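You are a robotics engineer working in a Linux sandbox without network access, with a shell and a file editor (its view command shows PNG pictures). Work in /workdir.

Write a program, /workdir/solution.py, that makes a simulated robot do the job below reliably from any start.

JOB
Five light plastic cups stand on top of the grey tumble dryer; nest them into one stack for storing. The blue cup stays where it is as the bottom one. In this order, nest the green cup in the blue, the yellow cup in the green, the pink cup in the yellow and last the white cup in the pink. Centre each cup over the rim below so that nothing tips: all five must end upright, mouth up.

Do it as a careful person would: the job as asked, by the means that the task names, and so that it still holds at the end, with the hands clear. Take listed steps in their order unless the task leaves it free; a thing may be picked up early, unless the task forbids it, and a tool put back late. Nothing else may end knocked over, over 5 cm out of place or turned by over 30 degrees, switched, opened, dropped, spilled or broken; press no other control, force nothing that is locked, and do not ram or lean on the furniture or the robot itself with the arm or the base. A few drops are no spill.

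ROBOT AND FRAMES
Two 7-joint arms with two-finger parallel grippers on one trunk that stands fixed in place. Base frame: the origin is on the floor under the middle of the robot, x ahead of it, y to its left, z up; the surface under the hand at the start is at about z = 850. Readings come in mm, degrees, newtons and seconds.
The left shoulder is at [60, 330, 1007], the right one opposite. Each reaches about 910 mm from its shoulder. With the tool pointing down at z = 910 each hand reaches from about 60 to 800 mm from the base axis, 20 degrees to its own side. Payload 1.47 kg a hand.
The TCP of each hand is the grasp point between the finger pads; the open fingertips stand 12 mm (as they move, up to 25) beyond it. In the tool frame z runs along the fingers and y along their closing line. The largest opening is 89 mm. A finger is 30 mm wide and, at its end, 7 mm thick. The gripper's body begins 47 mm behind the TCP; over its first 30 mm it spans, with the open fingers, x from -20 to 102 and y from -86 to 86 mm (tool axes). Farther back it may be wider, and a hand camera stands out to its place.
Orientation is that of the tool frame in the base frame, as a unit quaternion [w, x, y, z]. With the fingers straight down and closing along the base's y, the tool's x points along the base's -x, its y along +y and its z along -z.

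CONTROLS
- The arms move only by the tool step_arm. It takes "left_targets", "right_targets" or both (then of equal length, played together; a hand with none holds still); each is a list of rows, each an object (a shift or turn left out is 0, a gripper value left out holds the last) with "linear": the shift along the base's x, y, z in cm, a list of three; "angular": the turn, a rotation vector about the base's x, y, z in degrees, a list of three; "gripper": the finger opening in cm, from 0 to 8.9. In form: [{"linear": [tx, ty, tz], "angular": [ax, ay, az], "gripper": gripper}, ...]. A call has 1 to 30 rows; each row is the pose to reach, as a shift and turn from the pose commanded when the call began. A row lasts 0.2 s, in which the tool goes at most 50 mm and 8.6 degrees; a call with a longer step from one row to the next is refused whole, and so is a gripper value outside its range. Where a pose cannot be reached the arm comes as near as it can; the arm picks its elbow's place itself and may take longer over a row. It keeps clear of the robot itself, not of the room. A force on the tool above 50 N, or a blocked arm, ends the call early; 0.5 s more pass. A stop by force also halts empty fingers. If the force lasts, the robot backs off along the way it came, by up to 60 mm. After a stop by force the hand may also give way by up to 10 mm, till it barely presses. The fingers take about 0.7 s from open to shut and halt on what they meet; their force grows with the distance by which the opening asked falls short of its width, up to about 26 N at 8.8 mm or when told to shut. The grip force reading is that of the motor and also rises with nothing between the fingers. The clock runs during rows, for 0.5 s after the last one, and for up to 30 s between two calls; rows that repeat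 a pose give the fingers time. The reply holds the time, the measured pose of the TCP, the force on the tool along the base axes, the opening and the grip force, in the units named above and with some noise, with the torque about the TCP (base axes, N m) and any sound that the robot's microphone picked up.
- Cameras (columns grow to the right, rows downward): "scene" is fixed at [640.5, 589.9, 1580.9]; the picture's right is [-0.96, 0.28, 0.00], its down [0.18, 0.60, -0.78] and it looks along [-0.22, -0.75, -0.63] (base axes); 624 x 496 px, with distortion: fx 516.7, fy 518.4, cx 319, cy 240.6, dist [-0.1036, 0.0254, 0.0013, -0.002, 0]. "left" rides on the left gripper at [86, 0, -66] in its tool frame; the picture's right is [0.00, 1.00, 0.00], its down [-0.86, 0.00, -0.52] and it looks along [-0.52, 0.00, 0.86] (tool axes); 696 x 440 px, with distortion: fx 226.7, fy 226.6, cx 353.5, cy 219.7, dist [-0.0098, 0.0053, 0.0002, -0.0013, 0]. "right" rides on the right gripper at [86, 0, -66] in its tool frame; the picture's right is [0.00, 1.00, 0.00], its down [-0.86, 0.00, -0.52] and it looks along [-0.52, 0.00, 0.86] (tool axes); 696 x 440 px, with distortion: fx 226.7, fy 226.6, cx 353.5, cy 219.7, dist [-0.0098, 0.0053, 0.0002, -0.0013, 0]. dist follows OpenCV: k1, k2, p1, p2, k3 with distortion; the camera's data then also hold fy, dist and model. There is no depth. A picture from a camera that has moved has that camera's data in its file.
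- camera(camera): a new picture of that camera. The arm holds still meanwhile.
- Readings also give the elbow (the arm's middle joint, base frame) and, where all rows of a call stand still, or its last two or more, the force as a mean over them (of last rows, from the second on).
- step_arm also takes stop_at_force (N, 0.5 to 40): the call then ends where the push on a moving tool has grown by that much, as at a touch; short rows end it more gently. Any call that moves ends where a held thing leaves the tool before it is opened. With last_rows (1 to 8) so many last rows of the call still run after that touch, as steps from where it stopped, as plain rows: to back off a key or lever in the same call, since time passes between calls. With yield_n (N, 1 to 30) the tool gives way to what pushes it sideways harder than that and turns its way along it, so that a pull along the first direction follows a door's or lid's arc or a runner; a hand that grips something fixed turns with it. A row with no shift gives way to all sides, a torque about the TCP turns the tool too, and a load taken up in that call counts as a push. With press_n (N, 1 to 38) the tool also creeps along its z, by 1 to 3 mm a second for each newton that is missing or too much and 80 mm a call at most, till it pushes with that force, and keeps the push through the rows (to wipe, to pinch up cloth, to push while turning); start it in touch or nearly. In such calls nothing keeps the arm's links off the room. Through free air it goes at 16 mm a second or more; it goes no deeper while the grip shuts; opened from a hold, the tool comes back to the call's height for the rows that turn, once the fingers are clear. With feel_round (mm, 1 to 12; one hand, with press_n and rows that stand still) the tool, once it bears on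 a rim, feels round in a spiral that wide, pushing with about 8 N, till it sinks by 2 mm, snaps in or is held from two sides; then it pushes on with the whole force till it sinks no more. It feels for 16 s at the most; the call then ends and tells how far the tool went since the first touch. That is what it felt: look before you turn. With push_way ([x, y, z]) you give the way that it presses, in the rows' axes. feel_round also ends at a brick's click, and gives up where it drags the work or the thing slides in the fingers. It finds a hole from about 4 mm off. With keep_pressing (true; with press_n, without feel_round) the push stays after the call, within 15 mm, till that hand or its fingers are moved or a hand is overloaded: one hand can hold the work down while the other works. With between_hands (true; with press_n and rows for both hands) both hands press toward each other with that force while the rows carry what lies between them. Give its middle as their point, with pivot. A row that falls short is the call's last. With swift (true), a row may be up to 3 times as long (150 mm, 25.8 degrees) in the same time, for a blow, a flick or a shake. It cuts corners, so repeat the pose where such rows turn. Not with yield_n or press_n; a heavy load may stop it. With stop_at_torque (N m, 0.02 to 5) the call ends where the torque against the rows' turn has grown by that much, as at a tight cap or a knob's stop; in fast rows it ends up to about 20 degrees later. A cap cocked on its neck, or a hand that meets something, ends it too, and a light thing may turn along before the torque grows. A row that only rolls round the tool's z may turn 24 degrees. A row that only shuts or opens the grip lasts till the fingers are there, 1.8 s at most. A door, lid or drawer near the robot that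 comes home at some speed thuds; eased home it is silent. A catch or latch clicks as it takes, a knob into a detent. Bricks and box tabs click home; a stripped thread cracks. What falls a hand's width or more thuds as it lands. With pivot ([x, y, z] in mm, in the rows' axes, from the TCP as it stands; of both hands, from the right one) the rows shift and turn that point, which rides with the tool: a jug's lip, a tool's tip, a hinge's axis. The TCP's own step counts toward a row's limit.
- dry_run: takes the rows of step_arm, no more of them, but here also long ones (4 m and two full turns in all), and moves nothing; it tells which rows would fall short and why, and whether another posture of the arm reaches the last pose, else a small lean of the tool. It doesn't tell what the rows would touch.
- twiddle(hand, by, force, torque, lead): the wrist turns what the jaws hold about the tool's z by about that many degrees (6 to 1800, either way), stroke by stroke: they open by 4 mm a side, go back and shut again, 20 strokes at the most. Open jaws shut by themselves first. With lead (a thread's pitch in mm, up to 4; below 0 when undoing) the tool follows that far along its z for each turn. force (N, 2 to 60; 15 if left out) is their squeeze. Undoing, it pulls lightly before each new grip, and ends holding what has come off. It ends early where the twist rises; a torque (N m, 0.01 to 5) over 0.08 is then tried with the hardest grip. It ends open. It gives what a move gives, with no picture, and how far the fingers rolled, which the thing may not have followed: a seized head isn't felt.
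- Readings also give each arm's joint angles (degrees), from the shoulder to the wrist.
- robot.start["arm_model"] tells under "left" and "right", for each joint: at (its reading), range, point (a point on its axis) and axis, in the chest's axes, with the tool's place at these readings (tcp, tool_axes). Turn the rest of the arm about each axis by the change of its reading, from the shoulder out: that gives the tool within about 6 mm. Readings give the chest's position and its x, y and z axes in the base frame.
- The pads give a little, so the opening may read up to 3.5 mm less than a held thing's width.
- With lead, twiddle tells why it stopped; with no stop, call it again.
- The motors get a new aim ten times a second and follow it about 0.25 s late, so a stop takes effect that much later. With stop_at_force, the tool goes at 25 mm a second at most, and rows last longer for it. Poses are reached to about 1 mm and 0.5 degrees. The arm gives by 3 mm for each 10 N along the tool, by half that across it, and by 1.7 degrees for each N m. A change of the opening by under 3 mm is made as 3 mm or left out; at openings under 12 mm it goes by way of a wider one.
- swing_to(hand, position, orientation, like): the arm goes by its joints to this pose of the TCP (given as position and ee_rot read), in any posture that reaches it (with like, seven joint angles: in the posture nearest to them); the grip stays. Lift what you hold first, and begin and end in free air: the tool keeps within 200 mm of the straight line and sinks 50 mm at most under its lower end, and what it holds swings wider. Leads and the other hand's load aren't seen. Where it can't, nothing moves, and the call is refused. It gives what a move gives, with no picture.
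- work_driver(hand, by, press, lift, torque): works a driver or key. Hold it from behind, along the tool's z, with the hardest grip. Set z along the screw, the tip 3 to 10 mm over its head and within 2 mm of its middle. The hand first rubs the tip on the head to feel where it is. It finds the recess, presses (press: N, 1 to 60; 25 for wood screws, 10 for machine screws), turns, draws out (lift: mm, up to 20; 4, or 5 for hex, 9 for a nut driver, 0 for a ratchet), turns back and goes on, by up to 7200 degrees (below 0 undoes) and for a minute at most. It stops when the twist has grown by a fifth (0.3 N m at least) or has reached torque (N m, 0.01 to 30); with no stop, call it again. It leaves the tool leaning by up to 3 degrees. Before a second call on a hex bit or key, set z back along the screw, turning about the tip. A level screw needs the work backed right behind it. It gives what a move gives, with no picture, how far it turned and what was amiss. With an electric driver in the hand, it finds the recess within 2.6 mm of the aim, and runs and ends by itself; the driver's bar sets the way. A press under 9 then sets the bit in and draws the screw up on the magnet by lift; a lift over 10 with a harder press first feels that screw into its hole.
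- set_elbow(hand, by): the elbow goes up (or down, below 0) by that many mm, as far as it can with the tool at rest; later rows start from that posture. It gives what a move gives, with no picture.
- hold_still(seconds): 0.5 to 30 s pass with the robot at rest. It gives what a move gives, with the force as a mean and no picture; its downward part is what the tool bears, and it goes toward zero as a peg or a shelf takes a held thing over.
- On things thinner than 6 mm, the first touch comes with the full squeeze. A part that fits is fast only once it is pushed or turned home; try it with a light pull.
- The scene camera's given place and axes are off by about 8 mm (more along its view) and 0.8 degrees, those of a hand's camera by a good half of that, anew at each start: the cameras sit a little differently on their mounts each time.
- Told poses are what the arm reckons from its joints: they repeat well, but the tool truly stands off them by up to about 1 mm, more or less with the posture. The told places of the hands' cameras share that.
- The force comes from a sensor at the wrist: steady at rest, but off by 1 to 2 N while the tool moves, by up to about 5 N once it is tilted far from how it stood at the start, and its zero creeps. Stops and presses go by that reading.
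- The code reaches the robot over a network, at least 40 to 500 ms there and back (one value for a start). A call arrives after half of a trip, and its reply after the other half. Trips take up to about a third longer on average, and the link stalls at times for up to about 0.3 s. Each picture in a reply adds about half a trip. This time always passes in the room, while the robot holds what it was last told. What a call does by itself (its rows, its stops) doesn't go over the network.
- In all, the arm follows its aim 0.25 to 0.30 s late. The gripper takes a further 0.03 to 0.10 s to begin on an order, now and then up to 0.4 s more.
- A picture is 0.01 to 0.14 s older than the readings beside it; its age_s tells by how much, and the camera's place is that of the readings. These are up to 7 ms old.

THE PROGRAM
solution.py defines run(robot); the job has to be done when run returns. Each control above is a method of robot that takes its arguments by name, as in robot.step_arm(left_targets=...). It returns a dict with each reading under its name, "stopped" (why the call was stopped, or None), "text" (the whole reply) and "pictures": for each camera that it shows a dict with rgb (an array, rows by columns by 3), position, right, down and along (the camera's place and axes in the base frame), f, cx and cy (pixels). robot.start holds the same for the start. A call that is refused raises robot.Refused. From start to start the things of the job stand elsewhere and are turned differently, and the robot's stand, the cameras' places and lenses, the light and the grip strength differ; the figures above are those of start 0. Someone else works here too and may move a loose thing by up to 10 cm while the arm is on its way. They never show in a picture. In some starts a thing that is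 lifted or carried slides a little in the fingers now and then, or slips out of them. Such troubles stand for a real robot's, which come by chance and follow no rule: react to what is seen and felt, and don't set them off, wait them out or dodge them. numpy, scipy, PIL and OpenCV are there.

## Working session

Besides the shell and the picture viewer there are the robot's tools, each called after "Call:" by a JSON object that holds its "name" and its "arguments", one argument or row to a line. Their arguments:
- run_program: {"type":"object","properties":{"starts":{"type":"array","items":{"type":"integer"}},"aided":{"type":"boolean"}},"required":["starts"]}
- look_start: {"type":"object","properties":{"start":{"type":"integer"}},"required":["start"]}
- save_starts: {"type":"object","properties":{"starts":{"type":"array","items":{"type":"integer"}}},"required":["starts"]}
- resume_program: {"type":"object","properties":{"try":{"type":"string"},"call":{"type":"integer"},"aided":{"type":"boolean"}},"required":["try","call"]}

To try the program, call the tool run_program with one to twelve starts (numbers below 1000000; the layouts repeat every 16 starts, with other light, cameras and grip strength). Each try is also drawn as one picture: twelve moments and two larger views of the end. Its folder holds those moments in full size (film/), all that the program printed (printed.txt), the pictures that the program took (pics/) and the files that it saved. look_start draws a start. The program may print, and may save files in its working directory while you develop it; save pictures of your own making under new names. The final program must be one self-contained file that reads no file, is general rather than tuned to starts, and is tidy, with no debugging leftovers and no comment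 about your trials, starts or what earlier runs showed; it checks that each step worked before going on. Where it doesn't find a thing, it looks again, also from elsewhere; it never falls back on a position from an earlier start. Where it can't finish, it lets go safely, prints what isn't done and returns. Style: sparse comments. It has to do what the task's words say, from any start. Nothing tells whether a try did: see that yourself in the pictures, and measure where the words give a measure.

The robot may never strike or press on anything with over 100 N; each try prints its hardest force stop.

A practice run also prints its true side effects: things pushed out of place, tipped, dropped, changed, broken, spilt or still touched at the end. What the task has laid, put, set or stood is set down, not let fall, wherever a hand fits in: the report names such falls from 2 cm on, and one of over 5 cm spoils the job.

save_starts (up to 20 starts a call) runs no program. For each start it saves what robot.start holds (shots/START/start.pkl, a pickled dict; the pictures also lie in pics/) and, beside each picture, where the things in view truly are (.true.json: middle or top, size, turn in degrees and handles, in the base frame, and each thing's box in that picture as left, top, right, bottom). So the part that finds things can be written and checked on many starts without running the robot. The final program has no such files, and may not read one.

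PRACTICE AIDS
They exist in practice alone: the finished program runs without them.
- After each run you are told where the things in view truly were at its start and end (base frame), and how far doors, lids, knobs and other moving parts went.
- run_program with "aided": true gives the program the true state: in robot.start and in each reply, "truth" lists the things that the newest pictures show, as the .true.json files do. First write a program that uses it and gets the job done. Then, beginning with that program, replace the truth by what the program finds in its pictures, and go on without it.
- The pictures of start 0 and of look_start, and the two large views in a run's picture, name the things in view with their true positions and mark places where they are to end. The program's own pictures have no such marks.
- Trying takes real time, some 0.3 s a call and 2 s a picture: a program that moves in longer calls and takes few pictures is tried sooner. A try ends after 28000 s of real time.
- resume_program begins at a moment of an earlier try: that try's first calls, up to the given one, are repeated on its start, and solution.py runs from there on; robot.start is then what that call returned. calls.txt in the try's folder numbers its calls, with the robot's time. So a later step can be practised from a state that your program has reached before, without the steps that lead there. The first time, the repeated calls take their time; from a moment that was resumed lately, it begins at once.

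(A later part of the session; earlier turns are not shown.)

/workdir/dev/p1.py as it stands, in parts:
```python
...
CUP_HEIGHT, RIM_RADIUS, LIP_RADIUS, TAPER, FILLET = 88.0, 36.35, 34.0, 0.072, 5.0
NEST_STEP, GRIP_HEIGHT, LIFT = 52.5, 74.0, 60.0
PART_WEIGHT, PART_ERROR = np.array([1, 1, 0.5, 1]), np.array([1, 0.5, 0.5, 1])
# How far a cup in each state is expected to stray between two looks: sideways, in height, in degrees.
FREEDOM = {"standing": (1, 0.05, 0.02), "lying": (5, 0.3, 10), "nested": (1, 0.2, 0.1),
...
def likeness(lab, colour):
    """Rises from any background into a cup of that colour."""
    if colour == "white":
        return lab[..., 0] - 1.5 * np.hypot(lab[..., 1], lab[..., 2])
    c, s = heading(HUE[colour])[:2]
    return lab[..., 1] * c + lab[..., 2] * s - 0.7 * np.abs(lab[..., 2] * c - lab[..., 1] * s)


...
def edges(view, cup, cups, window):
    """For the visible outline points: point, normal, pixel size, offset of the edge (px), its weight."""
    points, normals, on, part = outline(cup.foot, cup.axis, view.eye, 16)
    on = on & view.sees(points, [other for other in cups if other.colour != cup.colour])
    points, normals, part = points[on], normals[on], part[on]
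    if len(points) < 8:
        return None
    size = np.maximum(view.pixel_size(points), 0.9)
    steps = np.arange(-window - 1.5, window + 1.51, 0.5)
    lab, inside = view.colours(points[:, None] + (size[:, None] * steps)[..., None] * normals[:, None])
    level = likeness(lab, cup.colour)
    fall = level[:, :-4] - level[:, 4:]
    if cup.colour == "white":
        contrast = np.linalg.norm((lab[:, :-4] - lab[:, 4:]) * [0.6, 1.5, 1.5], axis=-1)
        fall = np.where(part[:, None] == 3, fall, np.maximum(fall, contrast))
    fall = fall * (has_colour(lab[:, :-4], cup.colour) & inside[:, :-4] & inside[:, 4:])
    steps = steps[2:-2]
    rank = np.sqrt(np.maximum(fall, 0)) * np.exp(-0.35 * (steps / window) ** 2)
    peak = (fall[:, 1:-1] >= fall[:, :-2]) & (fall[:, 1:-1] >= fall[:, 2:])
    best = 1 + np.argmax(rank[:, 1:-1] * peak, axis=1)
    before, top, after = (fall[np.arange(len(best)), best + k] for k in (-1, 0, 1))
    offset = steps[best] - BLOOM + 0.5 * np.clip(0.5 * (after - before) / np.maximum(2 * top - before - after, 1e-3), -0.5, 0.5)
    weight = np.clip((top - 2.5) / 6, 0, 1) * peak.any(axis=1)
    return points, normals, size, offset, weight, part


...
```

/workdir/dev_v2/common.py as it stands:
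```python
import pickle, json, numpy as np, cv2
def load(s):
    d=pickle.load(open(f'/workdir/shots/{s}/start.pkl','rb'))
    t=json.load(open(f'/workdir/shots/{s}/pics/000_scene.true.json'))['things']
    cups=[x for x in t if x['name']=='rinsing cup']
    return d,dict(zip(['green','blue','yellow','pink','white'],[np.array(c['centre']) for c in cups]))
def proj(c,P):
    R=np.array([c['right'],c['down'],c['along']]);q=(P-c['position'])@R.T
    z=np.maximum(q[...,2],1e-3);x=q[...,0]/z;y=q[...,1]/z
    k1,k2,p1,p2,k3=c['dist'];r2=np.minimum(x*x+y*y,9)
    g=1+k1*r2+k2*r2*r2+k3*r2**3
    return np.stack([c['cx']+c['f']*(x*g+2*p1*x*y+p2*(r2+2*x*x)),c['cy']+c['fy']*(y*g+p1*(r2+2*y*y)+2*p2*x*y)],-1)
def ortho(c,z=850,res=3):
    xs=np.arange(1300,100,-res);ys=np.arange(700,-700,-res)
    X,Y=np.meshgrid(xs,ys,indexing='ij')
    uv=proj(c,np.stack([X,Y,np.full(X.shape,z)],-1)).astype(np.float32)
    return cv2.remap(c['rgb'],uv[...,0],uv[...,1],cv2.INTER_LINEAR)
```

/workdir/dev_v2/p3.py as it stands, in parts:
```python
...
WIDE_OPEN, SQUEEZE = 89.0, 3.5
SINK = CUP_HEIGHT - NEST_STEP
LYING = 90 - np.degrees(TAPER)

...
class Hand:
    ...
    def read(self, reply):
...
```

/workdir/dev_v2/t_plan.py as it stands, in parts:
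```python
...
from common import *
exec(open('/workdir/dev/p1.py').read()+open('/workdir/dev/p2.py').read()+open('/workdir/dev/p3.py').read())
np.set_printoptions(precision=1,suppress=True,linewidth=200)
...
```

Call:
{"name": "run_program", "arguments": {
  "starts": [0,1,4,7,9,13],
  "aided": true
}}

```text
start 0: the program ran to its end; ended at 258 s after 185 calls; force stops 0; side effects: none; picture: runs/014_start0/film.png
truly, at the start (base frame, mm): rinsing cup middle [742.0, 68.0, 894.0], turned 51.0 degrees; rinsing cup middle [571.0, 2.0, 894.0], turned -31.0 degrees; rinsing cup middle [421.0, 79.0, 894.0], turned -68.0 degrees; rinsing cup middle [759.0, -212.0, 894.0], turned -115.0 degrees; rinsing cup middle [404.0, -55.0, 894.0], turned -9.0 degrees
truly, at the end (base frame, mm): rinsing cup middle [571.0, 0.0, 946.0], turned 116.0 degrees; rinsing cup middle [571.0, 0.0, 894.0], turned -32.0 degrees; rinsing cup middle [571.0, 0.0, 998.0], turned -101.0 degrees; rinsing cup middle [571.0, 0.0, 1051.0], turned -35.0 degrees; rinsing cup middle [571.0, 1.0, 1103.0], turned -36.0 degrees
truly, parts that move: tumble dryer program dial turns from 0 (shut) to 315 (open) degrees: -0 at the start, -0 to -0 on the way, -0 at the end; tumble dryer power button slides from 0 (shut) to 2 (open) mm: -0 at the start, -0 to -0 on the way, -0 at the end; tumble dryer start button slides from 0 (shut) to 2 (open) mm: -0 at the start, -0 to -0 on the way, -0 at the end; tumble dryer water tank slides from 0 (shut) to 200 (open) mm: 0 at the start, 0 to 0 on the way, 0 at the end; spray bottle trigger turns from 0 (shut) to 20 (open) degrees: -0 at the start, -0 to -0 on the way, -0 at the end; refill pump slides from 0 (shut) to 30 (open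) mm: -0 at the start, -0 to -0 on the way, -0 at the end
Trying again: the pink cup has moved.
The five cups are nested.

start 1: the program ran to its end; ended at 287 s after 174 calls; force stops 0; side effects: none; picture: runs/014_start1/film.png
truly, at the start (base frame, mm): rinsing cup middle [658.0, 221.0, 894.0], turned 6.0 degrees; rinsing cup middle [684.0, 3.0, 894.0], turned 92.0 degrees; rinsing cup middle [630.0, -286.0, 894.0], turned -51.0 degrees; rinsing cup middle [785.0, 189.0, 894.0], turned 13.0 degrees; rinsing cup middle [738.0, -277.0, 894.0], turned -180.0 degrees; spray bottle trigger middle [650.0, 437.0, 1075.0], turned to -0.0 degrees (shut 0.0, open 20.0)
truly, at the end (base frame, mm): rinsing cup middle [685.0, 3.0, 946.0], turned -60.0 degrees; rinsing cup middle [685.0, 3.0, 894.0], turned 92.0 degrees; rinsing cup middle [685.0, 3.0, 997.0], turned 18.0 degrees; rinsing cup middle [686.0, 4.0, 1049.0], turned -34.0 degrees; rinsing cup middle [686.0, 4.0, 1102.0], turned -128.0 degrees; spray bottle trigger middle [650.0, 437.0, 1075.0], turned to -0.0 degrees (shut 0.0, open 20.0); spray bottle middle [650.0, 400.0, 985.0], turned -90.0 degrees
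truly, parts that move: spray bottle trigger turns from 0 (shut) to 20 (open) degrees: -0 at the start, -0 to -0 on the way, -0 at the end; tumble dryer water tank slides from 0 (shut) to 200 (open) mm: 0 at the start, 0 to 0 on the way, 0 at the end; tumble dryer program dial turns from 0 (shut) to 315 (open) degrees: -0 at the start, -0 to -0 on the way, -0 at the end; refill pump slides from 0 (shut) to 30 (open) mm: -0 at the start, -0 to -0 on the way, -0 at the end
Trying again: the white cup has moved.
The five cups are nested.

start 4: the program ran to its end; ended at 347 s after 190 calls; force stops 0; side effects: none; picture: runs/014_start4/film.png
truly, at the start (base frame, mm): rinsing cup middle [642.0, 111.0, 894.0], turned 71.0 degrees; rinsing cup middle [556.0, -12.0, 894.0], turned 171.0 degrees; rinsing cup middle [496.0, 121.0, 894.0], turned 164.0 degrees; rinsing cup middle [804.0, -180.0, 894.0], turned -57.0 degrees; rinsing cup middle [506.0, -160.0, 894.0], turned 47.0 degrees
truly, at the end (base frame, mm): rinsing cup middle [556.0, -13.0, 946.0], turned 23.0 degrees; rinsing cup middle [556.0, -13.0, 894.0], turned 171.0 degrees; rinsing cup middle [557.0, -12.0, 997.0], turned 124.0 degrees; rinsing cup middle [557.0, -12.0, 1050.0], turned 6.0 degrees; rinsing cup middle [557.0, -11.0, 1103.0], turned 75.0 degrees
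truly, parts that move: tumble dryer power button slides from 0 (shut) to 2 (open) mm: -0 at the start, -0 to -0 on the way, -0 at the end; tumble dryer start button slides from 0 (shut) to 2 (open) mm: -0 at the start, -0 to -0 on the way, -0 at the end; tumble dryer program dial turns from 0 (shut) to 315 (open) degrees: -0 at the start, -0 to -0 on the way, -0 at the end; tumble dryer water tank slides from 0 (shut) to 200 (open) mm: 0 at the start, 0 to 0 on the way, 0 at the end; spray bottle trigger turns from 0 (shut) to 20 (open) degrees: -0 at the start, -0 to -0 on the way, -0 at the end
Trying again: the white cup has moved.
The five cups are nested.

start 7: the program ran to its end; ended at 310 s after 186 calls; force stops 0; side effects: none; picture: runs/014_start7/film.png
truly, at the start (base frame, mm): rinsing cup middle [530.0, 168.0, 894.0], turned -104.0 degrees; rinsing cup middle [596.0, 33.0, 894.0], turned 58.0 degrees; rinsing cup middle [443.0, 66.0, 894.0], turned 85.0 degrees; rinsing cup middle [785.0, 192.0, 894.0], turned -74.0 degrees; rinsing cup middle [651.0, -292.0, 894.0], turned 123.0 degrees; tumble dryer start button middle [296.0, -6.0, 760.0], slid to -0.0 (shut 0.0, open 2.0); tumble dryer power button middle [370.0, 68.0, 760.0], slid to -0.0 (shut 0.0, open 2.0)
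truly, at the end (base frame, mm): rinsing cup middle [597.0, 33.0, 946.0], turned -123.0 degrees; rinsing cup middle [597.0, 32.0, 894.0], turned 58.0 degrees; rinsing cup middle [596.0, 33.0, 997.0], turned 58.0 degrees; rinsing cup middle [597.0, 33.0, 1049.0], turned -121.0 degrees; rinsing cup middle [597.0, 33.0, 1102.0], turned 172.0 degrees
truly, parts that move: tumble dryer start button slides from 0 (shut) to 2 (open) mm: -0 at the start, -0 to -0 on the way, -0 at the end; tumble dryer power button slides from 0 (shut) to 2 (open) mm: -0 at the start, -0 to -0 on the way, -0 at the end; tumble dryer program dial turns from 0 (shut) to 315 (open) degrees: -0 at the start, -0 to -0 on the way, -0 at the end; tumble dryer water tank slides from 0 (shut) to 200 (open) mm: 0 at the start, 0 to 0 on the way, 0 at the end; spray bottle trigger turns from 0 (shut) to 20 (open) degrees: -0 at the start, -0 to -0 on the way, -0 at the end; refill pump slides from 0 (shut) to 30 (open) mm: -0 at the start, -0 to -0 on the way, -0 at the end
Trying again: the yellow cup has moved.
Trying again: the pink cup has moved.
The five cups are nested.

start 9: the program ran to its end; ended at 321 s after 171 calls; force stops 0; side effects: none; picture: runs/014_start9/film.png
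truly, at the start (base frame, mm): rinsing cup middle [780.0, 61.0, 894.0], turned 168.0 degrees; rinsing cup middle [650.0, -39.0, 894.0], turned -151.0 degrees; rinsing cup middle [489.0, 20.0, 894.0], turned -108.0 degrees; rinsing cup middle [825.0, -94.0, 894.0], turned 161.0 degrees; rinsing cup middle [472.0, -295.0, 894.0], turned 140.0 degrees
truly, at the end (base frame, mm): rinsing cup middle [650.0, -40.0, 946.0], turned -168.0 degrees; rinsing cup middle [650.0, -40.0, 894.0], turned -151.0 degrees; rinsing cup middle [650.0, -40.0, 998.0], turned -103.0 degrees; rinsing cup middle [650.0, -40.0, 1050.0], turned 160.0 degrees; rinsing cup middle [650.0, -39.0, 1102.0], turned 162.0 degrees
truly, parts that move: tumble dryer power button slides from 0 (shut) to 2 (open) mm: -0 at the start, -0 to -0 on the way, -0 at the end; tumble dryer program dial turns from 0 (shut) to 315 (open) degrees: -0 at the start, -0 to -0 on the way, -0 at the end; tumble dryer start button slides from 0 (shut) to 2 (open) mm: -0 at the start, -0 to -0 on the way, -0 at the end; tumble dryer water tank slides from 0 (shut) to 200 (open) mm: 0 at the start, 0 to 0 on the way, 0 at the end; spray bottle trigger turns from 0 (shut) to 20 (open) degrees: -0 at the start, -0 to -0 on the way, -0 at the end; refill pump slides from 0 (shut) to 30 (open) mm: -0 at the start, -0 to -0 on the way, -0 at the end
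Trying again: the yellow cup has moved.
The five cups are nested.

start 13: the program ran to its end; ended at 268 s after 173 calls; force stops 0; side effects: none; picture: runs/014_start13/film.png
truly, at the start (base frame, mm): rinsing cup middle [639.0, 49.0, 894.0], turned -48.0 degrees; rinsing cup middle [747.0, -87.0, 894.0], turned 109.0 degrees; rinsing cup middle [588.0, -214.0, 894.0], turned -167.0 degrees; rinsing cup middle [815.0, 125.0, 894.0], turned 27.0 degrees; rinsing cup middle [822.0, -261.0, 894.0], turned -58.0 degrees; spray bottle trigger middle [650.0, 336.0, 1075.0], turned to -0.0 degrees (shut 0.0, open 20.0); spray bottle middle [650.0, 300.0, 985.0], turned -90.0 degrees
truly, at the end (base frame, mm): rinsing cup middle [748.0, -90.0, 945.0], turned -75.0 degrees; rinsing cup middle [748.0, -90.0, 894.0], turned 109.0 degrees; rinsing cup middle [747.0, -90.0, 997.0], turned -159.0 degrees; rinsing cup middle [747.0, -90.0, 1049.0], turned -10.0 degrees; rinsing cup middle [747.0, -89.0, 1101.0], turned -37.0 degrees; spray bottle trigger middle [650.0, 336.0, 1075.0], turned to -0.0 degrees (shut 0.0, open 20.0); spray bottle middle [650.0, 300.0, 985.0], turned -90.0 degrees
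truly, parts that move: spray bottle trigger turns from 0 (shut) to 20 (open) degrees: -0 at the start, -0 to -0 on the way, -0 at the end; tumble dryer water tank slides from 0 (shut) to 200 (open) mm: 0 at the start, 0 to 0 on the way, 0 at the end; tumble dryer program dial turns from 0 (shut) to 315 (open) degrees: -0 at the start, -0 to -0 on the way, -0 at the end; refill pump slides from 0 (shut) to 30 (open) mm: -0 at the start, -0 to -0 on the way, -0 at the end
Trying again: the white cup has moved.
The five cups are nested.
```

```bash
cd /workdir; for s in 0 1 4 7 9 13; do echo "== $s"; grep -A7 INJECT runs/014_start$s/log.txt | grep -v -E "q err|swing|travel|plan|^--" | cut -c1-200; done
```

```text
== 0
[48 79s] INJECT stack_near ['blue'] [93. 36.7 0. ]
[53 84s] low share blue 0.0
[53 84s] find blue 0.85 (array([570.8, 1.6, 850. ]), 'standing', array([0., 0., 1.]))
[53 84s] obs 7 lrs b:0.89(-0.2,-0.4,-0.0) g:0.85(-0.4,0.3,-0.2)L0.1/0 y:0.96(-0.3,0.4,0.0) p:0.88(-0.5,0.5,-0.0) w:0.97(-0.6,0.4,0.0)
[53 84s] off [92.7 37.7 9.8] 0.1
[54 86s] carry nest [ 78.7 0. -0. -0. 570.7 2.9] [1.5] [ 39. 113. 32. 275. 334. 90. 65. 40.]
[59 90s] obs 8 lrs b:0.88(-0.4,0.3,-0.0) g:0.88(-0.2,0.0,-0.2)L0.3/0 y:0.96(-0.6,0.3,0.0) p:0.74(-0.5,0.2,-0.0) w:0.97(-0.5,0.5,0.0)
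[64 93s] obs 9 lrs b:0.78(-0.2,-0.2,-0.0) g:0.87(-0.1,0.8,-0.0)L0.2/0 y:0.97(-0.4,0.3,0.0) p:0.78(-0.5,0.6,-0.0) w:0.97(-0.6,0.5,0.0)
[74 110s] INJECT cup ['yellow'] [-11.3 -4.1 0. ]
[78 119s] obs 12 rs b:0.83(-0.0,0.5,-0.0) g:0.88(0.0,0.6,-0.2)L0.0/0 y:0.95(-0.4,0.6,0.0) p:0.76(-0.5,0.6,-0.0) w:0.95(-0.4,0.9,0.0)
[80 121s] obs 13 r b:0.88(-0.0,0.5,-0.0) g:-(0.0,0.6,-0.2)L0.0/0 y:1.0(-0.3,0.6,0.0) p:-(-0.5,0.6,-0.0) w:0.87(-0.5,1.1,0.0) ['green', 'pink']
[82 125s] gripped 73.3 69.2
[86 127s] obs 14 lrs b:0.79(0.0,0.4,-0.0) g:0.92(0.1,0.4,-0.2)L0.0/0 y:0.91(-0.2,0.5,0.7)L0.3/0 p:0.77(-0.5,0.6,-0.0) w:-(-0.5,1.1,0.0) ['white']
[86 127s] carry nest [ 15.2 -18.2 -1. -78.9 571.2 1.5] [1.2] [ 66. 72. 35. 167. 315. 86. 46. 40.]
[106 151s] INJECT cup ['pink'] [-99.1 13.1 0. ]
[110 160s] low share pink 0.0
[110 160s] find pink 0.76 (array([ 758.1, -212.1, 850. ]), 'standing', array([-0., -0., 1.]))
[110 160s] obs 19 rs b:0.92(-0.6,0.8,-0.0) g:0.89(-0.6,0.9,-0.0)L0.0/0 y:0.9(-0.6,0.8,0.5)L0.0/0 p:0.8(-0.9,-0.1,0.0) w:0.95(-0.3,0.9,0.1)
[110 160s] SETBACK the pink cup has moved
[147 213s] INJECT stack_before ['blue', 'green', 'yellow', 'pink'] [-13. 21.3 0. ]
[151 221s] low share pink 0.014797127245050432
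[151 221s] find pink 0.44 (array([ 569.1, -2.8, 1007.4]), 'nested', array([0., 0., 1.]))
[151 221s] obs 28 rs b:0.02(-14.0,20.7,-0.0) g:0.0(-14.0,20.8,-0.0)L0.0/0 y:-(-14.0,20.8,2.4)L0.0/0 p:0.01(-14.0,20.7,-0.6)L0.0/0 w:0.97(-0.1,0.9,0.1) ['pink']
[153 223s] obs 29 r b:0.01(-14.0,20.7,-0.0) g:-(-14.0,20.8,-0.0)L0.0/0 y:-(-14.0,20.8,2.4)L0.0/0 p:-(-14.0,20.7,-0.6)L0.0/0 w:1.0(-0.2,0.8,0.1) ['pink']
[156 229s] gripped 72.9 69.2
== 1
[38 74s] INJECT stack_near ['blue'] [-7.1 -9.7 0. ]
[43 79s] obs 7 lrs b:0.89(0.7,-0.4,-0.0) g:0.77(-0.3,-0.6,-1.0)L0.1/0 y:0.92(0.6,1.4,0.0) p:0.74(0.2,0.2,-0.0) w:0.97(-0.0,1.3,0.0)
[43 79s] off [-7.9 -9.3 10. ] 0.1
[47 81s] obs 8 lrs b:0.83(0.4,0.2,-0.0) g:0.79(-0.0,0.3,-1.6)L0.0/0 y:0.92(0.6,1.2,0.0) p:0.77(0.3,0.2,-0.0) w:0.96(-0.1,1.2,0.0)
[47 81s] off [ 0.5 -0.9 9.4] 0.0
[49 88s] depth 37.6 False
[70 121s] INJECT stack_lift ['blue', 'green'] [-58. 47.6 0. ]
[70 121s] carry nest [ 37.5 16.3 -21.5 28.6 685.4 5. ] [2.7] [213. 51. 32. 216. 345. 49. 69. 39.]
[75 128s] low share green 0.008819398486010968
[75 128s] find green 0.78 (array([685.8, 3.7, 902. ]), 'nested', array([ 0., -0., 1.]))
[75 128s] obs 14 lrs b:0.73(0.8,0.7,-0.0) g:0.94(0.8,-0.3,-0.0)L0.0/0 y:0.95(0.6,0.3,-0.9)L0.5/0 p:0.77(0.2,0.3,-0.0) w:0.91(-0.4,1.4,0.0)
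[75 128s] carry nest [ 37.5 0. -0. 0. 685.4 5. ] [1.3] [260. 165. 36. 235. 340. 25. 60. 39.]
[80 133s] obs 15 lrs b:0.78(0.5,0.8,-0.0) g:0.95(0.5,-0.2,0.1)L0.0/0 y:0.94(0.9,0.7,-0.6)L0.6/0 p:0.76(0.6,0.2,-0.0) w:0.97(-0.1,1.3,0.0)
[85 137s] obs 16 lrs b:0.72(0.8,1.2,-0.0) g:0.88(0.8,0.2,0.1)L0.0/0 y:0.93(0.3,0.8,-0.5)L0.7/0 p:0.76(0.7,0.1,-0.0) w:0.9(0.2,1.3,0.0)
[95 155s] INJECT stack_before ['blue', 'green', 'yellow'] [ 18.5 -16.8 0. ]
[103 174s] low share yellow 0.038461538461538464
[132 215s] INJECT cup ['white'] [17.7 46.8 0. ]
[136 228s] low share white 0.060454752186791215
[136 228s] find white 0.92 (array([ 739.1, -275.5, 850. ]), 'standing', array([-0., -0., 1.]))
[136 228s] obs 26 rs b:0.57(1.7,2.1,-0.0) g:-(1.7,2.1,0.1)L0.0/0 y:-(1.8,1.1,0.6)L0.0/0 p:0.64(1.7,1.1,-1.0)L0.0/1 w:0.96(1.1,1.5,0.0)
[136 228s] SETBACK the white cup has moved
== 4
[43 91s] INJECT stack_near ['blue'] [-24.7 43.5 0. ]
[48 96s] low share blue 0.008301120073577707
[48 96s] find blue 0.83 (array([557.9, -12. , 850. ]), 'standing', array([ 0., -0., 1.]))
[48 96s] obs 7 lrs b:0.88(1.9,0.0,-0.0) g:0.77(1.4,-0.4,-1.5)L0.2/1 y:0.9(2.3,0.8,0.0) p:0.81(1.5,0.2,-0.0) w:1.0(2.0,1.1,0.0)
[48 96s] off [-24.6 43.4 9.5] 0.2
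[49 101s] carry nest [-84.4 -0. -0. -0. 558.8 -11.1] [0.2] [278. 113. 31. 224. 339. 81. 85. 40.]
[54 104s] obs 8 lrs b:0.91(1.9,0.4,-0.0) g:0.73(1.7,0.3,-0.3)L0.1/1 y:0.93(2.3,0.8,0.0) p:0.82(1.5,0.2,-0.0) w:0.99(2.0,1.1,0.0)
[59 110s] obs 9 lrs b:0.85(1.7,-0.2,-0.0) g:0.75(1.4,-0.1,-0.9)L0.2/1 y:0.92(2.2,0.9,0.0) p:0.82(1.5,0.5,-0.0) w:0.97(2.1,1.2,0.0)
[69 131s] INJECT stack_before ['blue', 'green'] [-91.3 -40.8 0. ]
[73 143s] low share green 0.0
[73 143s] find green 0.64 (array([557.5, -12.4, 901.4]), 'nested', array([0., 0., 1.]))
[73 143s] obs 12 ls b:0.78(1.5,0.6,-0.0) g:0.91(1.5,0.6,-0.6)L0.0/0 y:0.98(2.4,0.5,0.0) p:0.76(1.8,0.1,-0.0) w:0.93(2.4,0.8,0.0)
[75 146s] obs 13 l b:0.85(1.5,0.6,-0.0) g:-(1.5,0.6,-0.6)L0.0/0 y:0.95(2.2,0.2,0.0) p:-(1.8,0.1,-0.0) w:-(2.4,0.8,0.0) ['white', 'pink', 'green']
[78 154s] gripped 72.8 69.2
[119 220s] INJECT stack_lift ['blue', 'green', 'yellow'] [ 1.2 50. 0. ]
[119 220s] carry nest [ 38.8 -7.5 -71.8 40.7 558.9 -12.4] [3.2] [ 58. 51. 33. 176. 355. 88. 56. 21.]
[124 230s] low share yellow 0.008406409548036519
[124 230s] find yellow 0.75 (array([558.7, -12. , 953.4]), 'nested', array([0., 0., 1.]))
[124 230s] obs 22 lrs b:0.81(2.7,1.0,-0.0) g:0.8(2.8,1.1,-0.6)L0.0/0 y:0.92(1.7,1.0,-0.6)L0.0/1 p:0.8(2.2,0.9,-0.5)L0.3/0 w:0.84(2.2,1.1,0.0)
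[124 230s] carry nest [ 38.8 -0. -0. 0. 558.9 -12.4] [0.7] [ 98. 216. 41. 218. 354. 164. 61. 34.]
[129 236s] obs 23 lrs b:0.72(2.6,1.1,-0.0) g:0.5(2.7,1.2,-0.6)L0.0/0 y:0.94(1.7,1.1,-0.6)L0.0/1 p:0.78(1.4,1.3,-1.2)L0.2/0 w:0.83(2.0,1.1,0.0)
[134 242s] obs 24 lrs b:0.84(2.7,1.5,-0.0) g:0.79(2.8,1.6,-0.6)L0.0/0 y:0.9(1.8,1.6,-0.6)L0.0/1 p:0.77(1.9,0.4,-0.7)L0.1/0 w:0.79(2.1,1.0,0.0)
[144 262s] INJECT cup ['white'] [ 97. -24.4 0. ]
[151 278s] low share white 0.03171259309778002
[151 278s] find white 0.9 (array([ 509.7, -160. , 850. ]), 'standing', array([0., 0., 1.]))
== 7
[38 73s] INJECT stack_near ['blue'] [ 17.2 -98.5 0. ]
[43 79s] low share blue 0.0
[43 79s] find blue 0.87 (array([595.6, 33.2, 850. ]), 'standing', array([-0., -0., 1.]))
[43 79s] obs 7 lrs b:0.9(-0.4,0.2,-0.0) g:0.88(0.3,0.4,-0.8)L0.6/1 y:0.9(0.1,1.1,0.1) p:0.71(-0.3,-0.3,-0.0) w:0.86(-0.6,0.4,-0.0)
[43 79s] off [ 17.8 -98.1 10.2] 0.6
[44 82s] carry nest [-47. -0. 0. 0. 595.8 33.9] [1.2] [239. 113. 28. 233. 341. 54. 74. 39.]
[49 87s] obs 8 lrs b:0.95(0.1,0.7,-0.0) g:0.86(-0.5,0.2,-0.3)L0.2/0 y:0.92(-0.2,0.9,0.1) p:0.74(-0.4,-0.4,-0.0) w:0.9(-0.2,0.3,-0.0)
[54 92s] obs 9 lrs b:0.88(0.1,0.4,-0.0) g:0.87(0.1,0.3,-0.5)L0.2/1 y:0.91(-0.1,1.0,0.1) p:0.7(-0.3,-0.4,-0.0) w:0.89(-0.4,0.3,-0.0)
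[64 110s] INJECT cup ['yellow'] [-15. -20. 0.]
[68 121s] low share yellow 0.09805269002166002
[68 121s] find yellow 0.84 (array([442.2, 66. , 850. ]), 'standing', array([ 0., -0., 1.]))
[68 121s] obs 12 rs b:0.86(-1.4,1.3,0.0) g:0.93(-1.4,0.3,-0.4)L0.0/1 y:0.91(-0.8,0.0,0.0) p:0.73(-0.6,-0.1,-0.0) w:0.95(-0.4,1.1,-0.0)
[68 121s] SETBACK the yellow cup has moved
[106 180s] INJECT cup ['pink'] [-95.3 -30.4 0. ]
[110 191s] low share pink 0.0
[110 191s] find pink 0.8 (array([784.7, 191.7, 850. ]), 'standing', array([ 0., -0., 1.]))
[110 191s] obs 21 ls b:0.71(0.3,2.9,0.0) g:0.96(0.2,1.9,-0.4)L0.1/1 y:1.0(0.3,1.9,0.4)L0.0/1 p:0.85(-0.3,-0.3,0.0) w:0.98(-0.4,1.3,0.0)
[110 191s] SETBACK the pink cup has moved
[161 273s] INJECT stack_lift ['blue', 'green', 'yellow', 'pink'] [-71.8 -21.7 0. ]
[161 273s] carry nest [ 55.1 -11.6 -38.1 6.9 596.6 33.1] [3.5] [ 96. 45. 26. 183. 339. 82. 49. 40.]
[166 281s] low share pink 0.018018018018018018
[166 281s] find pink 0.61 (array([ 596.5, 32.8, 1004.3]), 'nested', array([ 0., -0., 1.]))
[166 281s] obs 33 lrs b:0.59(-0.5,0.8,0.0) g:0.68(-0.5,-0.2,-0.4)L0.1/1 y:0.64(-0.4,-0.2,0.4)L0.1/1 p:0.76(-0.4,-0.3,-0.7)L0.0/0 w:0.91(0.4,0.9,-0.5)L0.5/0
[166 281s] carry nest [ 55.1 -0. -0. 0. 596.6 33.1] [1.3] [190. 253. 39. 196. 334. 31. 64. 39.]
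[171 286s] obs 34 lrs b:0.76(-0.7,0.7,0.0) g:0.74(-0.8,-0.3,-0.4)L0.1/1 y:0.8(-0.7,-0.3,0.4)L0.1/1 p:0.77(-0.7,-0.4,-0.7)L0.0/0 w:0.91(-0.4,0.9,-0.8)L0.3/0
[176 290s] obs 35 lrs b:0.64(-0.5,1.1,0.0) g:0.72(-0.6,0.1,-0.4)L0.1/1 y:0.83(-0.5,0.1,0.4)L0.1/1 p:0.7(-0.5,0.1,-0.6)L0.0/0 w:0.89(0.4,0.6,-1.4)L0.3/0
== 9
[22 51s] INJECT stack_before ['blue'] [-13.1 48.2 0. ]
[26 65s] low share blue 0.004554248285179091
[26 65s] find blue 0.85 (array([649.1, -39.1, 850. ]), 'standing', array([0., 0., 1.]))
[26 65s] obs 3 ls b:0.94(-0.9,-0.1,-0.0) g:0.9(0.0,-0.5,0.0) y:-(0.1,0.4,0.0) p:0.77(-0.8,-0.5,-0.0) w:0.98(-1.2,0.4,0.0) ['yellow']
[28 69s] obs 4 l b:0.9(-0.3,0.3,-0.0) g:1.0(-0.5,-0.4,0.0) y:-(0.1,0.4,0.0) p:0.77(-1.1,-0.0,-0.0) w:-(-1.2,0.4,0.0) ['white', 'yellow']
[31 76s] gripped 72.0 69.2
[55 112s] INJECT cup ['yellow'] [-24.6 4.7 0. ]
[59 123s] low share yellow 0.052821474773649624
[59 123s] find yellow 0.93 (array([488.1, 19.9, 850. ]), 'standing', array([-0., 0., 1.]))
[59 123s] obs 10 ls b:0.81(0.1,-0.1,0.0) g:0.93(0.1,-0.1,0.3)L0.0/0 y:1.0(-0.9,-0.1,0.0) p:0.74(-0.9,-0.3,-0.0) w:0.97(-1.3,0.3,0.0)
[59 123s] SETBACK the yellow cup has moved
[97 187s] INJECT cup ['pink'] [10.6 5.6 0. ]
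[101 203s] low share pink 0.09259241287550132
[101 203s] find pink 0.79 (array([823.8, -95.1, 850. ]), 'standing', array([-0., 0., 1.]))
[101 203s] obs 19 rs b:0.87(-0.1,0.6,0.0) g:0.97(-0.1,0.6,1.4)L0.0/0 y:0.93(-0.1,0.6,0.3)L0.0/0 p:0.84(-1.2,-1.1,0.0) w:0.99(-0.9,0.7,0.0)
[103 207s] obs 20 r b:-(-0.1,0.6,0.0) g:-(-0.1,0.6,1.4)L0.0/0 y:-(-0.1,0.6,0.3)L0.0/0 p:1.0(-1.3,-1.7,0.0) w:-(-0.9,0.7,0.0) ['white', 'yellow']
[106 214s] gripped 73.2 69.2
[146 279s] INJECT stack_lift ['blue', 'green', 'yellow', 'pink'] [ 34.4 -93.9 0. ]
[146 279s] carry nest [ 11.3 -86.6 -68.8 4.4 649. -39.6] [23.6] [ 25. 46. 39. 329. 247. 43. 28. 39.]
[151 287s] low share pink 0.0
[151 287s] find pink 0.63 (array([ 649. , -39.3, 1006.1]), 'nested', array([0., 0., 1.]))
[151 287s] obs 29 lrs b:0.54(-1.0,0.7,0.0) g:0.6(-1.0,-0.3,1.4)L0.0/0 y:0.64(-1.0,-0.3,1.3)L0.0/0 p:0.79(-1.0,-0.3,-0.9)L0.0/0 w:0.82(-0.3,-0.4,-0.5)L0.3/0
[151 287s] carry nest [ 11.3 -0. -0. 0. 649. -39.6] [1.8] [ 44. 253. 40. 230. 338. 36. 66. 39.]
[156 293s] obs 30 lrs b:0.67(-0.6,0.6,0.0) g:0.73(-0.6,-0.4,1.4)L0.0/0 y:0.78(-0.6,-0.4,1.3)L0.0/0 p:0.78(-0.6,-0.4,-0.8)L0.0/0 w:0.87(-0.4,0.3,-1.2)L0.3/0
[161 299s] obs 31 lrs b:0.61(-0.2,0.6,0.0) g:0.71(-0.2,-0.4,1.4)L0.0/0 y:0.79(-0.2,-0.4,1.3)L0.0/0 p:0.71(-0.2,-0.4,-0.8)L0.0/0 w:0.84(0.5,0.1,0.1)L0.2/0
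== 13
[20 42s] INJECT stack_before ['blue'] [ 85.4 -52.1 0. ]
[24 56s] low share blue 0.006067916043844477
[24 56s] find blue 0.9 (array([746.5, -87. , 850. ]), 'standing', array([0., 0., 1.]))
[24 56s] obs 3 rs b:0.96(-0.5,0.0,-0.0) g:0.89(0.1,0.1,0.0) y:-(-0.4,0.2,0.0) p:0.85(0.3,-0.4,-0.0) w:0.82(-1.0,0.3,0.0) ['yellow']
[26 59s] obs 4 r b:0.87(-0.5,0.3,-0.0) g:1.0(0.2,-0.0,0.0) y:-(-0.4,0.2,0.0) p:0.77(-0.5,-0.8,-0.0) w:-(-1.0,0.3,0.0) ['yellow', 'white']
[28 63s] gripped 73.1 69.2
[65 114s] INJECT stack_lift ['blue', 'green'] [ 23. -44.4 0. ]
[65 114s] carry nest [ 22.8 -14.1 0.8 4.7 746.9 -87.9] [0.8] [240. 47. 31. 392. 346. 23. 59. 38.]
[70 119s] low share green 0.02362574000668434
[70 119s] find green 0.76 (array([746.9, -88.9, 901.9]), 'nested', array([-0., 0., 1.]))
[70 119s] obs 13 lrs b:0.71(-1.1,0.1,-0.0) g:0.91(-0.1,0.1,-0.1)L0.0/0 y:0.9(-0.6,0.1,-0.1)L0.1/0 p:0.81(-0.1,-0.1,-0.0) w:0.94(-1.1,0.6,0.0)
[70 119s] carry nest [ 22.8 -0. 0. 0. 746.9 -87.9] [0.5] [242. 164. 39. 360. 347. 30. 63. 39.]
[75 122s] obs 14 lrs b:0.76(-1.2,0.7,-0.0) g:0.9(-0.2,0.7,-0.1)L0.0/0 y:0.87(-0.0,0.6,-0.9)L0.2/0 p:0.81(0.0,-0.3,-0.0) w:0.87(-1.2,0.9,0.1)
[80 126s] obs 15 lrs b:0.68(-0.9,0.7,-0.0) g:0.89(0.1,0.7,-0.0)L0.0/0 y:0.92(-0.6,0.7,-0.2)L0.1/1 p:0.81(0.1,-0.1,-0.0) w:0.9(-1.1,0.9,0.1)
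[90 143s] INJECT cup ['pink'] [ -3.2 -11.6 0. ]
[96 156s] obs 18 ls b:-(-1.4,2.0,-0.0) g:-(-1.4,2.0,-0.0)L0.0/0 y:0.82(-0.4,1.0,0.4)L0.0/0 p:0.9(0.5,0.4,-0.0) w:0.73(-0.7,0.2,0.1)
[98 158s] obs 19 l b:-(-1.4,2.0,-0.0) g:-(-1.4,2.0,-0.0)L0.0/0 y:-(-0.4,1.0,0.4)L0.0/0 p:1.0(0.3,0.4,-0.0) w:-(-0.7,0.2,0.1) ['yellow', 'white']
[101 163s] gripped 72.8 69.2
[127 195s] INJECT cup ['white'] [47.8 57.8 0. ]
[131 204s] low share white 0.08517479881349237
[131 204s] find white 0.78 (array([ 821.5, -260.8, 850. ]), 'standing', array([-0., 0., 1.]))
[131 204s] obs 25 rs b:0.85(-0.7,1.3,-0.0) g:0.85(-0.8,1.3,-0.0)L0.0/0 y:0.85(0.3,0.3,0.3)L0.0/0 p:0.7(0.3,0.3,-0.4)L0.0/1 w:0.84(-0.5,0.2,0.0)
[131 204s] SETBACK the white cup has moved
```

```bash
cd /workdir && cat dev/ov.py; cat dev/t_replay.py; python3 dev/ov.py 14.0:28:p 14.7:33:p 13.50:2:p
```

```text
import sys,time; sys.path.insert(0,'/workdir/dev')
from common import *
exec(open('/workdir/dev/p1.py').read()+open('/workdir/dev/p2.py').read())
np.set_printoptions(precision=1,suppress=True,linewidth=200)
import glob
def loadobs(run,n):
    d=pickle.load(open(glob.glob("/workdir/runs/%03d_start%s"%(int(str(run).split(".")[0]),(str(run).split(".")+["*"])[1]))[0]+f'/obs{int(n):02d}.pkl','rb'))
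    V=[];M={}
    for name,p,m,b,r,dr in d['views']:
        v=View(name,p,M.setdefault(name,m.copy()),b,r); v.drift=dr.copy(); V.append(v)
    C=[Cup(c['colour'],c['foot'],c['axis'],c['state']) for c in d['cups']]
    return V,C,d
def crop(v,cups,focus,size=480,span=95):
    u,w,_=v.project(focus[None]); half=int(np.clip(span/v.pixel_size(focus[None])[0],25,260)); k=size/(2*half)
    x0,y0=u[0]-half,w[0]-half
    im=cv2.warpAffine(np.asarray(v.picture['rgb'])[...,::-1].copy(),np.array([[k,0,-k*x0],[0,k,-k*y0]]),(size,size),flags=cv2.INTER_CUBIC)
    for c in cups:
        e=edges(v,c,cups,3)
        if e is None: continue
        P,N,s,o,wt,part=e[:6]
        a,b,_=v.project(P); a2,b2,_=v.project(P+(s*o)[:,None]*N)
        for i in range(len(P)):
            p=(int((a[i]-x0)*k*4),int((b[i]-y0)*k*4)); q=(int((a2[i]-x0)*k*4),int((b2[i]-y0)*k*4))
            cv2.circle(im,p,5,(255,255,0) if wt[i]>.3 else (0,0,255),-1,cv2.LINE_AA,2)
            if wt[i]>.3: cv2.line(im,p,q,(255,0,255),1,cv2.LINE_AA,2)
    return im
if __name__=='__main__':
    ims=[]
    for a in sys.argv[1:]:
        run,n,col=a.split(':'); V,C,d=loadobs(run,n)
        c=[c for c in C if c.colour[0]==col][0]
        for v in V: 
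            im=crop(v,C,c.at(35)); cv2.putText(im,a+' '+v.name,(5,15),0,.5,(0,255,0),1); ims.append(im)
    while len(ims)%3: ims.append(np.zeros_like(ims[0]))
    cv2.imwrite('/tmp/v.png',np.vstack([np.hstack(ims[i:i+3]) for i in range(0,len(ims),3)]))
import sys; sys.path.insert(0,'/workdir/dev')
from ov import *
import os,collections
RUNS=['7.0','8.1','8.2','8.3','8.5','9.4','9.5','9.6','9.7','10.8','10.9','10.10','10.11','10.12','10.13','10.14','10.15']
opts=dict(a.split('=') for a in sys.argv[1:])
SG=float(opts.get('sg',50)); TOPONLY=int(opts.get('top',0)); VERB=int(opts.get('v',0))
PART_WEIGHT[3]=float(opts.get('lip',1)); LIP_RADIUS=float(opts.get('lr',34)); PART_WEIGHT[2]=float(opts.get('foot',.5))
FREEDOM['standing']=(SG,.05,.02); FREEDOM['nested']=(SG,float(opts.get('nz',.2)),.1)
FREEDOM['unsure']=(8,8,float(opts.get('ut',6)))
if 'ht' in opts: FREEDOM['held']=(2,2,float(opts['ht']))
if 'runs' in opts: RUNS=opts['runs'].split(',')
stats=collections.defaultdict(list)
def err(c,truth):
    t=min(truth,key=lambda t:np.linalg.norm(np.array(t['centre'])-c.at(44)))
    d=c.at(44)-np.array(t['centre'])
    return d if np.linalg.norm(d)<20 else np.full(3,np.nan)
for run in RUNS:
    mine={};old={};mounts=None; seq=0
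    for n in range(1,70):
        try: V,C,d=loadobs(run,n)
        except FileNotFoundError: break
        if mounts is None:
            mounts={v.name:v.mount for v in V}
            for k in range(int(opts.get('more',0))):
                W=loadobs(run,3+k)[0]
                for v in W: v.mount=mounts[v.name]; v.drift[:]=0
                V=V+W
            fit(V,C,windows=(3,2,2),calibrate=True)
            if VERB>1: print(run,*[np.r_[m[:3],np.degrees(m[3:])*10] for m in mounts.values()])
            mine={c.colour:c for c in C}; old={c.colour:c.copy() for c in C}
            stats['survey']+=[err(c,d['truth']) for c in C]
            continue
        for v in V: v.mount=mounts[v.name]; v.drift[:]=0
        cups=[]
        for c in C:
            o=old.get(c.colour); m=mine.get(c.colour); old[c.colour]=c.copy()
            if o is not None and c.state in('standing','nested') and (o.state==c.state or o.state=='unsure') and np.linalg.norm(o.foot-c.foot)<30 and m is not None:
                if m.state=='unsure' and TOPONLY: w=m.waist; m.axis=UP.copy(); m.foot=w-74*UP
                m.state=c.state; cups.append(m)
            else: cups.append(c)
        mine={c.colour:c for c in cups}
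        h=1+sum(c.state=='nested' for c in cups); top=mine[ORDER[h-1]]
        low=[mine[k] for k in ORDER[:h-1]] if TOPONLY else []
        for k,c in enumerate(low): c.foot=np.r_[top.foot[:2],c.foot[2]]; c.axis=UP.copy()
        held=[c for c in cups if c.state=='held']
        fit(V,[c for c in cups if c not in low],low)
        if held and 'own' in opts:
            own=min(V,key=lambda v:np.linalg.norm(v.eye-held[0].rim)); own.drift[:]=0
            fit([own],[top,held[0]],[c for c in cups if c not in (top,held[0])])
        if held and len(V)==3 and np.linalg.norm((held[0].foot-top.rim))<200 and held[0].foot[2]>top.rim[2]:
            kind='final' if np.linalg.norm((held[0].foot-top.rim))<25 else 'near'
            e=err(held[0],d['truth'])-err(top,d['truth']); stats[kind].append(e); stats['lean'].append(np.r_[held[0].lean,0,0])
            if VERB and np.linalg.norm(e[:2])>2: print(run,n,kind,held[0].colour,e,err(top,d['truth']),round(held[0].lean,1))
        if held and held[0].colour=='white':
            stats['wshare'].append(np.r_[1-(agreement(V,held[0],cups) or 1),0,0])
        for c in cups:
            if c.state=='unsure': stats['unsure'].append(err(c,d['truth'])); stats['ulean'].append(np.r_[c.lean,0,0])
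print(sys.argv[1:])
for k,a in stats.items():
    a=np.array(a); a=a[~np.isnan(a).any(1)]; r=np.linalg.norm(a[:,:2],axis=1)
    print(' %-7s n=%d rms %.2f p90 %.2f max %.2f  z %.2f+-%.2f'%(k,len(a),np.sqrt((r**2).mean()),np.percentile(r,90),r.max(),a[:,2].mean(),a[:,2].std()))
```

View /tmp/v.png

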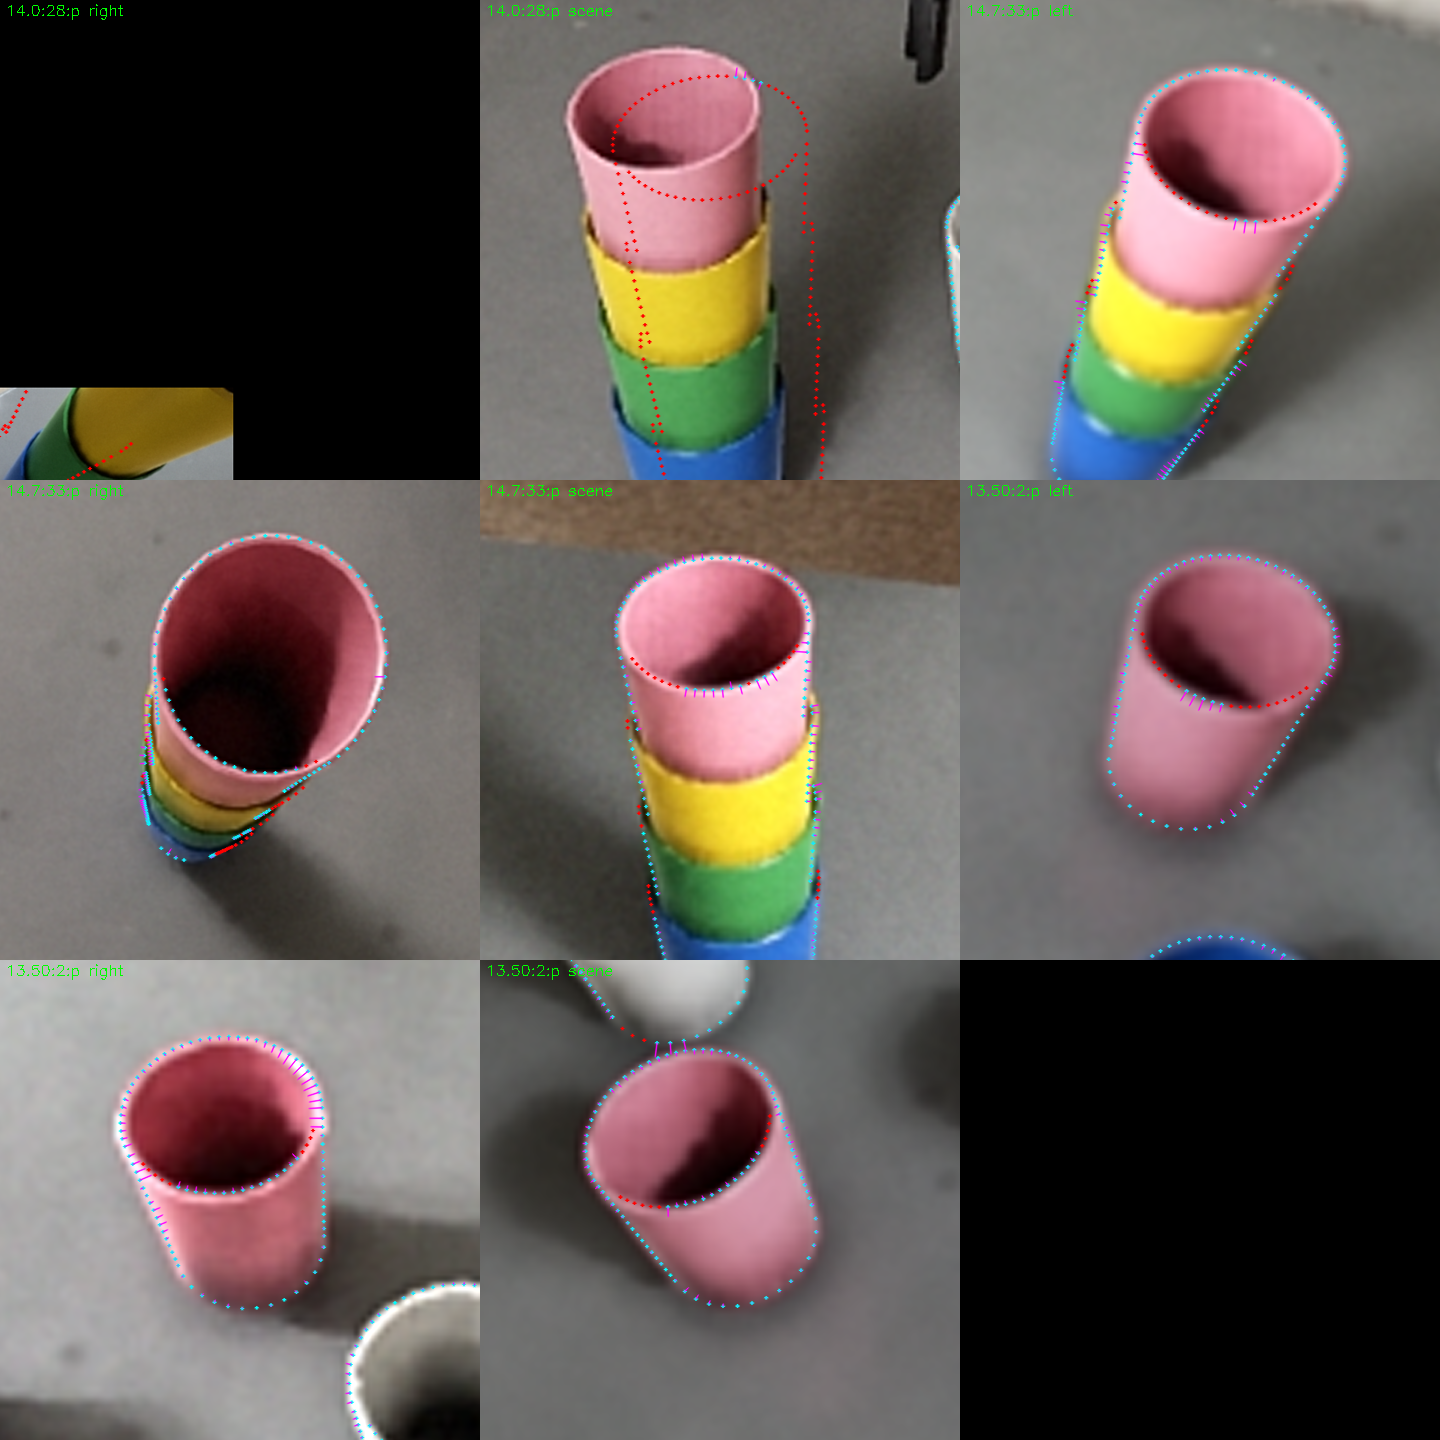

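```bash
cd /workdir && export OMP_NUM_THREADS=1; R="runs=12.5,12.6,12.21,12.22,12.37,12.38,10.8,10.9,10.10,10.11,10.12,10.13,10.14,10.15,9.4,9.7,8.1,8.2,8.3"
python3 dev/t_replay.py $R sg=1 top=1 ht=0.7 > /tmp/a.txt 2>&1
python3 - <<'E'
p='/workdir/dev/p1.py'
s=open(p).read()
old=s[s.index("    level = likeness(lab, cup.colour)\n"):s.index("    fall = fall * (has_colour")]
new='''    level = np.where(part[:, None] == 3, lab[..., 0], likeness(lab, cup.colour))
    fall = level[:, :-4] - level[:, 4:]
    if cup.colour == "white":
        contrast = np.linalg.norm((lab[:, :-4] - lab[:, 4:]) * [0.6, 1.5, 1.5], axis=-1)
        fall = np.where(part[:, None] == 3, fall, np.maximum(fall, contrast))
'''
s=s.replace(old,new)
s=s.replace('''    points, normals, part = points[on], normals[on], part[on]
''','''    if cup.state == "nested":
        on &= points[:, 2] > cup.foot[2] + SINK
    points, normals, part = points[on], normals[on], part[on]
''')
s=s.replace("NEST_STEP, GRIP_HEIGHT, LIFT = 52.5, 74.0, 60.0\n","NEST_STEP, GRIP_HEIGHT, LIFT = 52.5, 74.0, 60.0\nSINK = CUP_HEIGHT - NEST_STEP\n")
open(p,'w').write(s)
p='/workdir/dev/p3.py'
s=open(p).read()
s=s.replace("SINK = CUP_HEIGHT - NEST_STEP\n","")
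open(p,'w').write(s)
E
python3 dev/t_replay.py $R sg=1 top=1 ht=0.7 > /tmp/b.txt 2>&1; cat /tmp/a.txt /tmp/b.txt
```

```text
['runs=12.5,12.6,12.21,12.22,12.37,12.38,10.8,10.9,10.10,10.11,10.12,10.13,10.14,10.15,9.4,9.7,8.1,8.2,8.3', 'sg=1', 'top=1', 'ht=0.7']
 survey  n=95 rms 1.44 p90 2.43 max 3.59  z 0.00+-0.02
 near    n=76 rms 0.93 p90 1.34 max 2.26  z -0.53+-0.66
 lean    n=160 rms 0.68 p90 0.99 max 2.88  z 0.00+-0.00
 final   n=84 rms 0.87 p90 1.39 max 2.11  z -0.71+-0.70
 unsure  n=76 rms 1.43 p90 2.32 max 3.04  z -0.24+-0.58
 ulean   n=76 rms 1.05 p90 1.69 max 2.64  z 0.00+-0.00
 wshare  n=62 rms 0.11 p90 0.15 max 0.25  z 0.00+-0.00
['runs=12.5,12.6,12.21,12.22,12.37,12.38,10.8,10.9,10.10,10.11,10.12,10.13,10.14,10.15,9.4,9.7,8.1,8.2,8.3', 'sg=1', 'top=1', 'ht=0.7']
 survey  n=95 rms 1.43 p90 2.34 max 3.61  z 0.00+-0.02
 near    n=76 rms 0.92 p90 1.32 max 2.04  z -0.47+-0.63
 lean    n=160 rms 0.67 p90 0.94 max 2.75  z 0.00+-0.00
 final   n=84 rms 0.84 p90 1.28 max 1.94  z -0.58+-0.65
 unsure  n=76 rms 1.38 p90 2.24 max 3.27  z -0.22+-0.50
 ulean   n=76 rms 0.81 p90 1.21 max 1.72  z 0.00+-0.00
 wshare  n=62 rms 0.12 p90 0.15 max 0.25  z 0.00+-0.00
```

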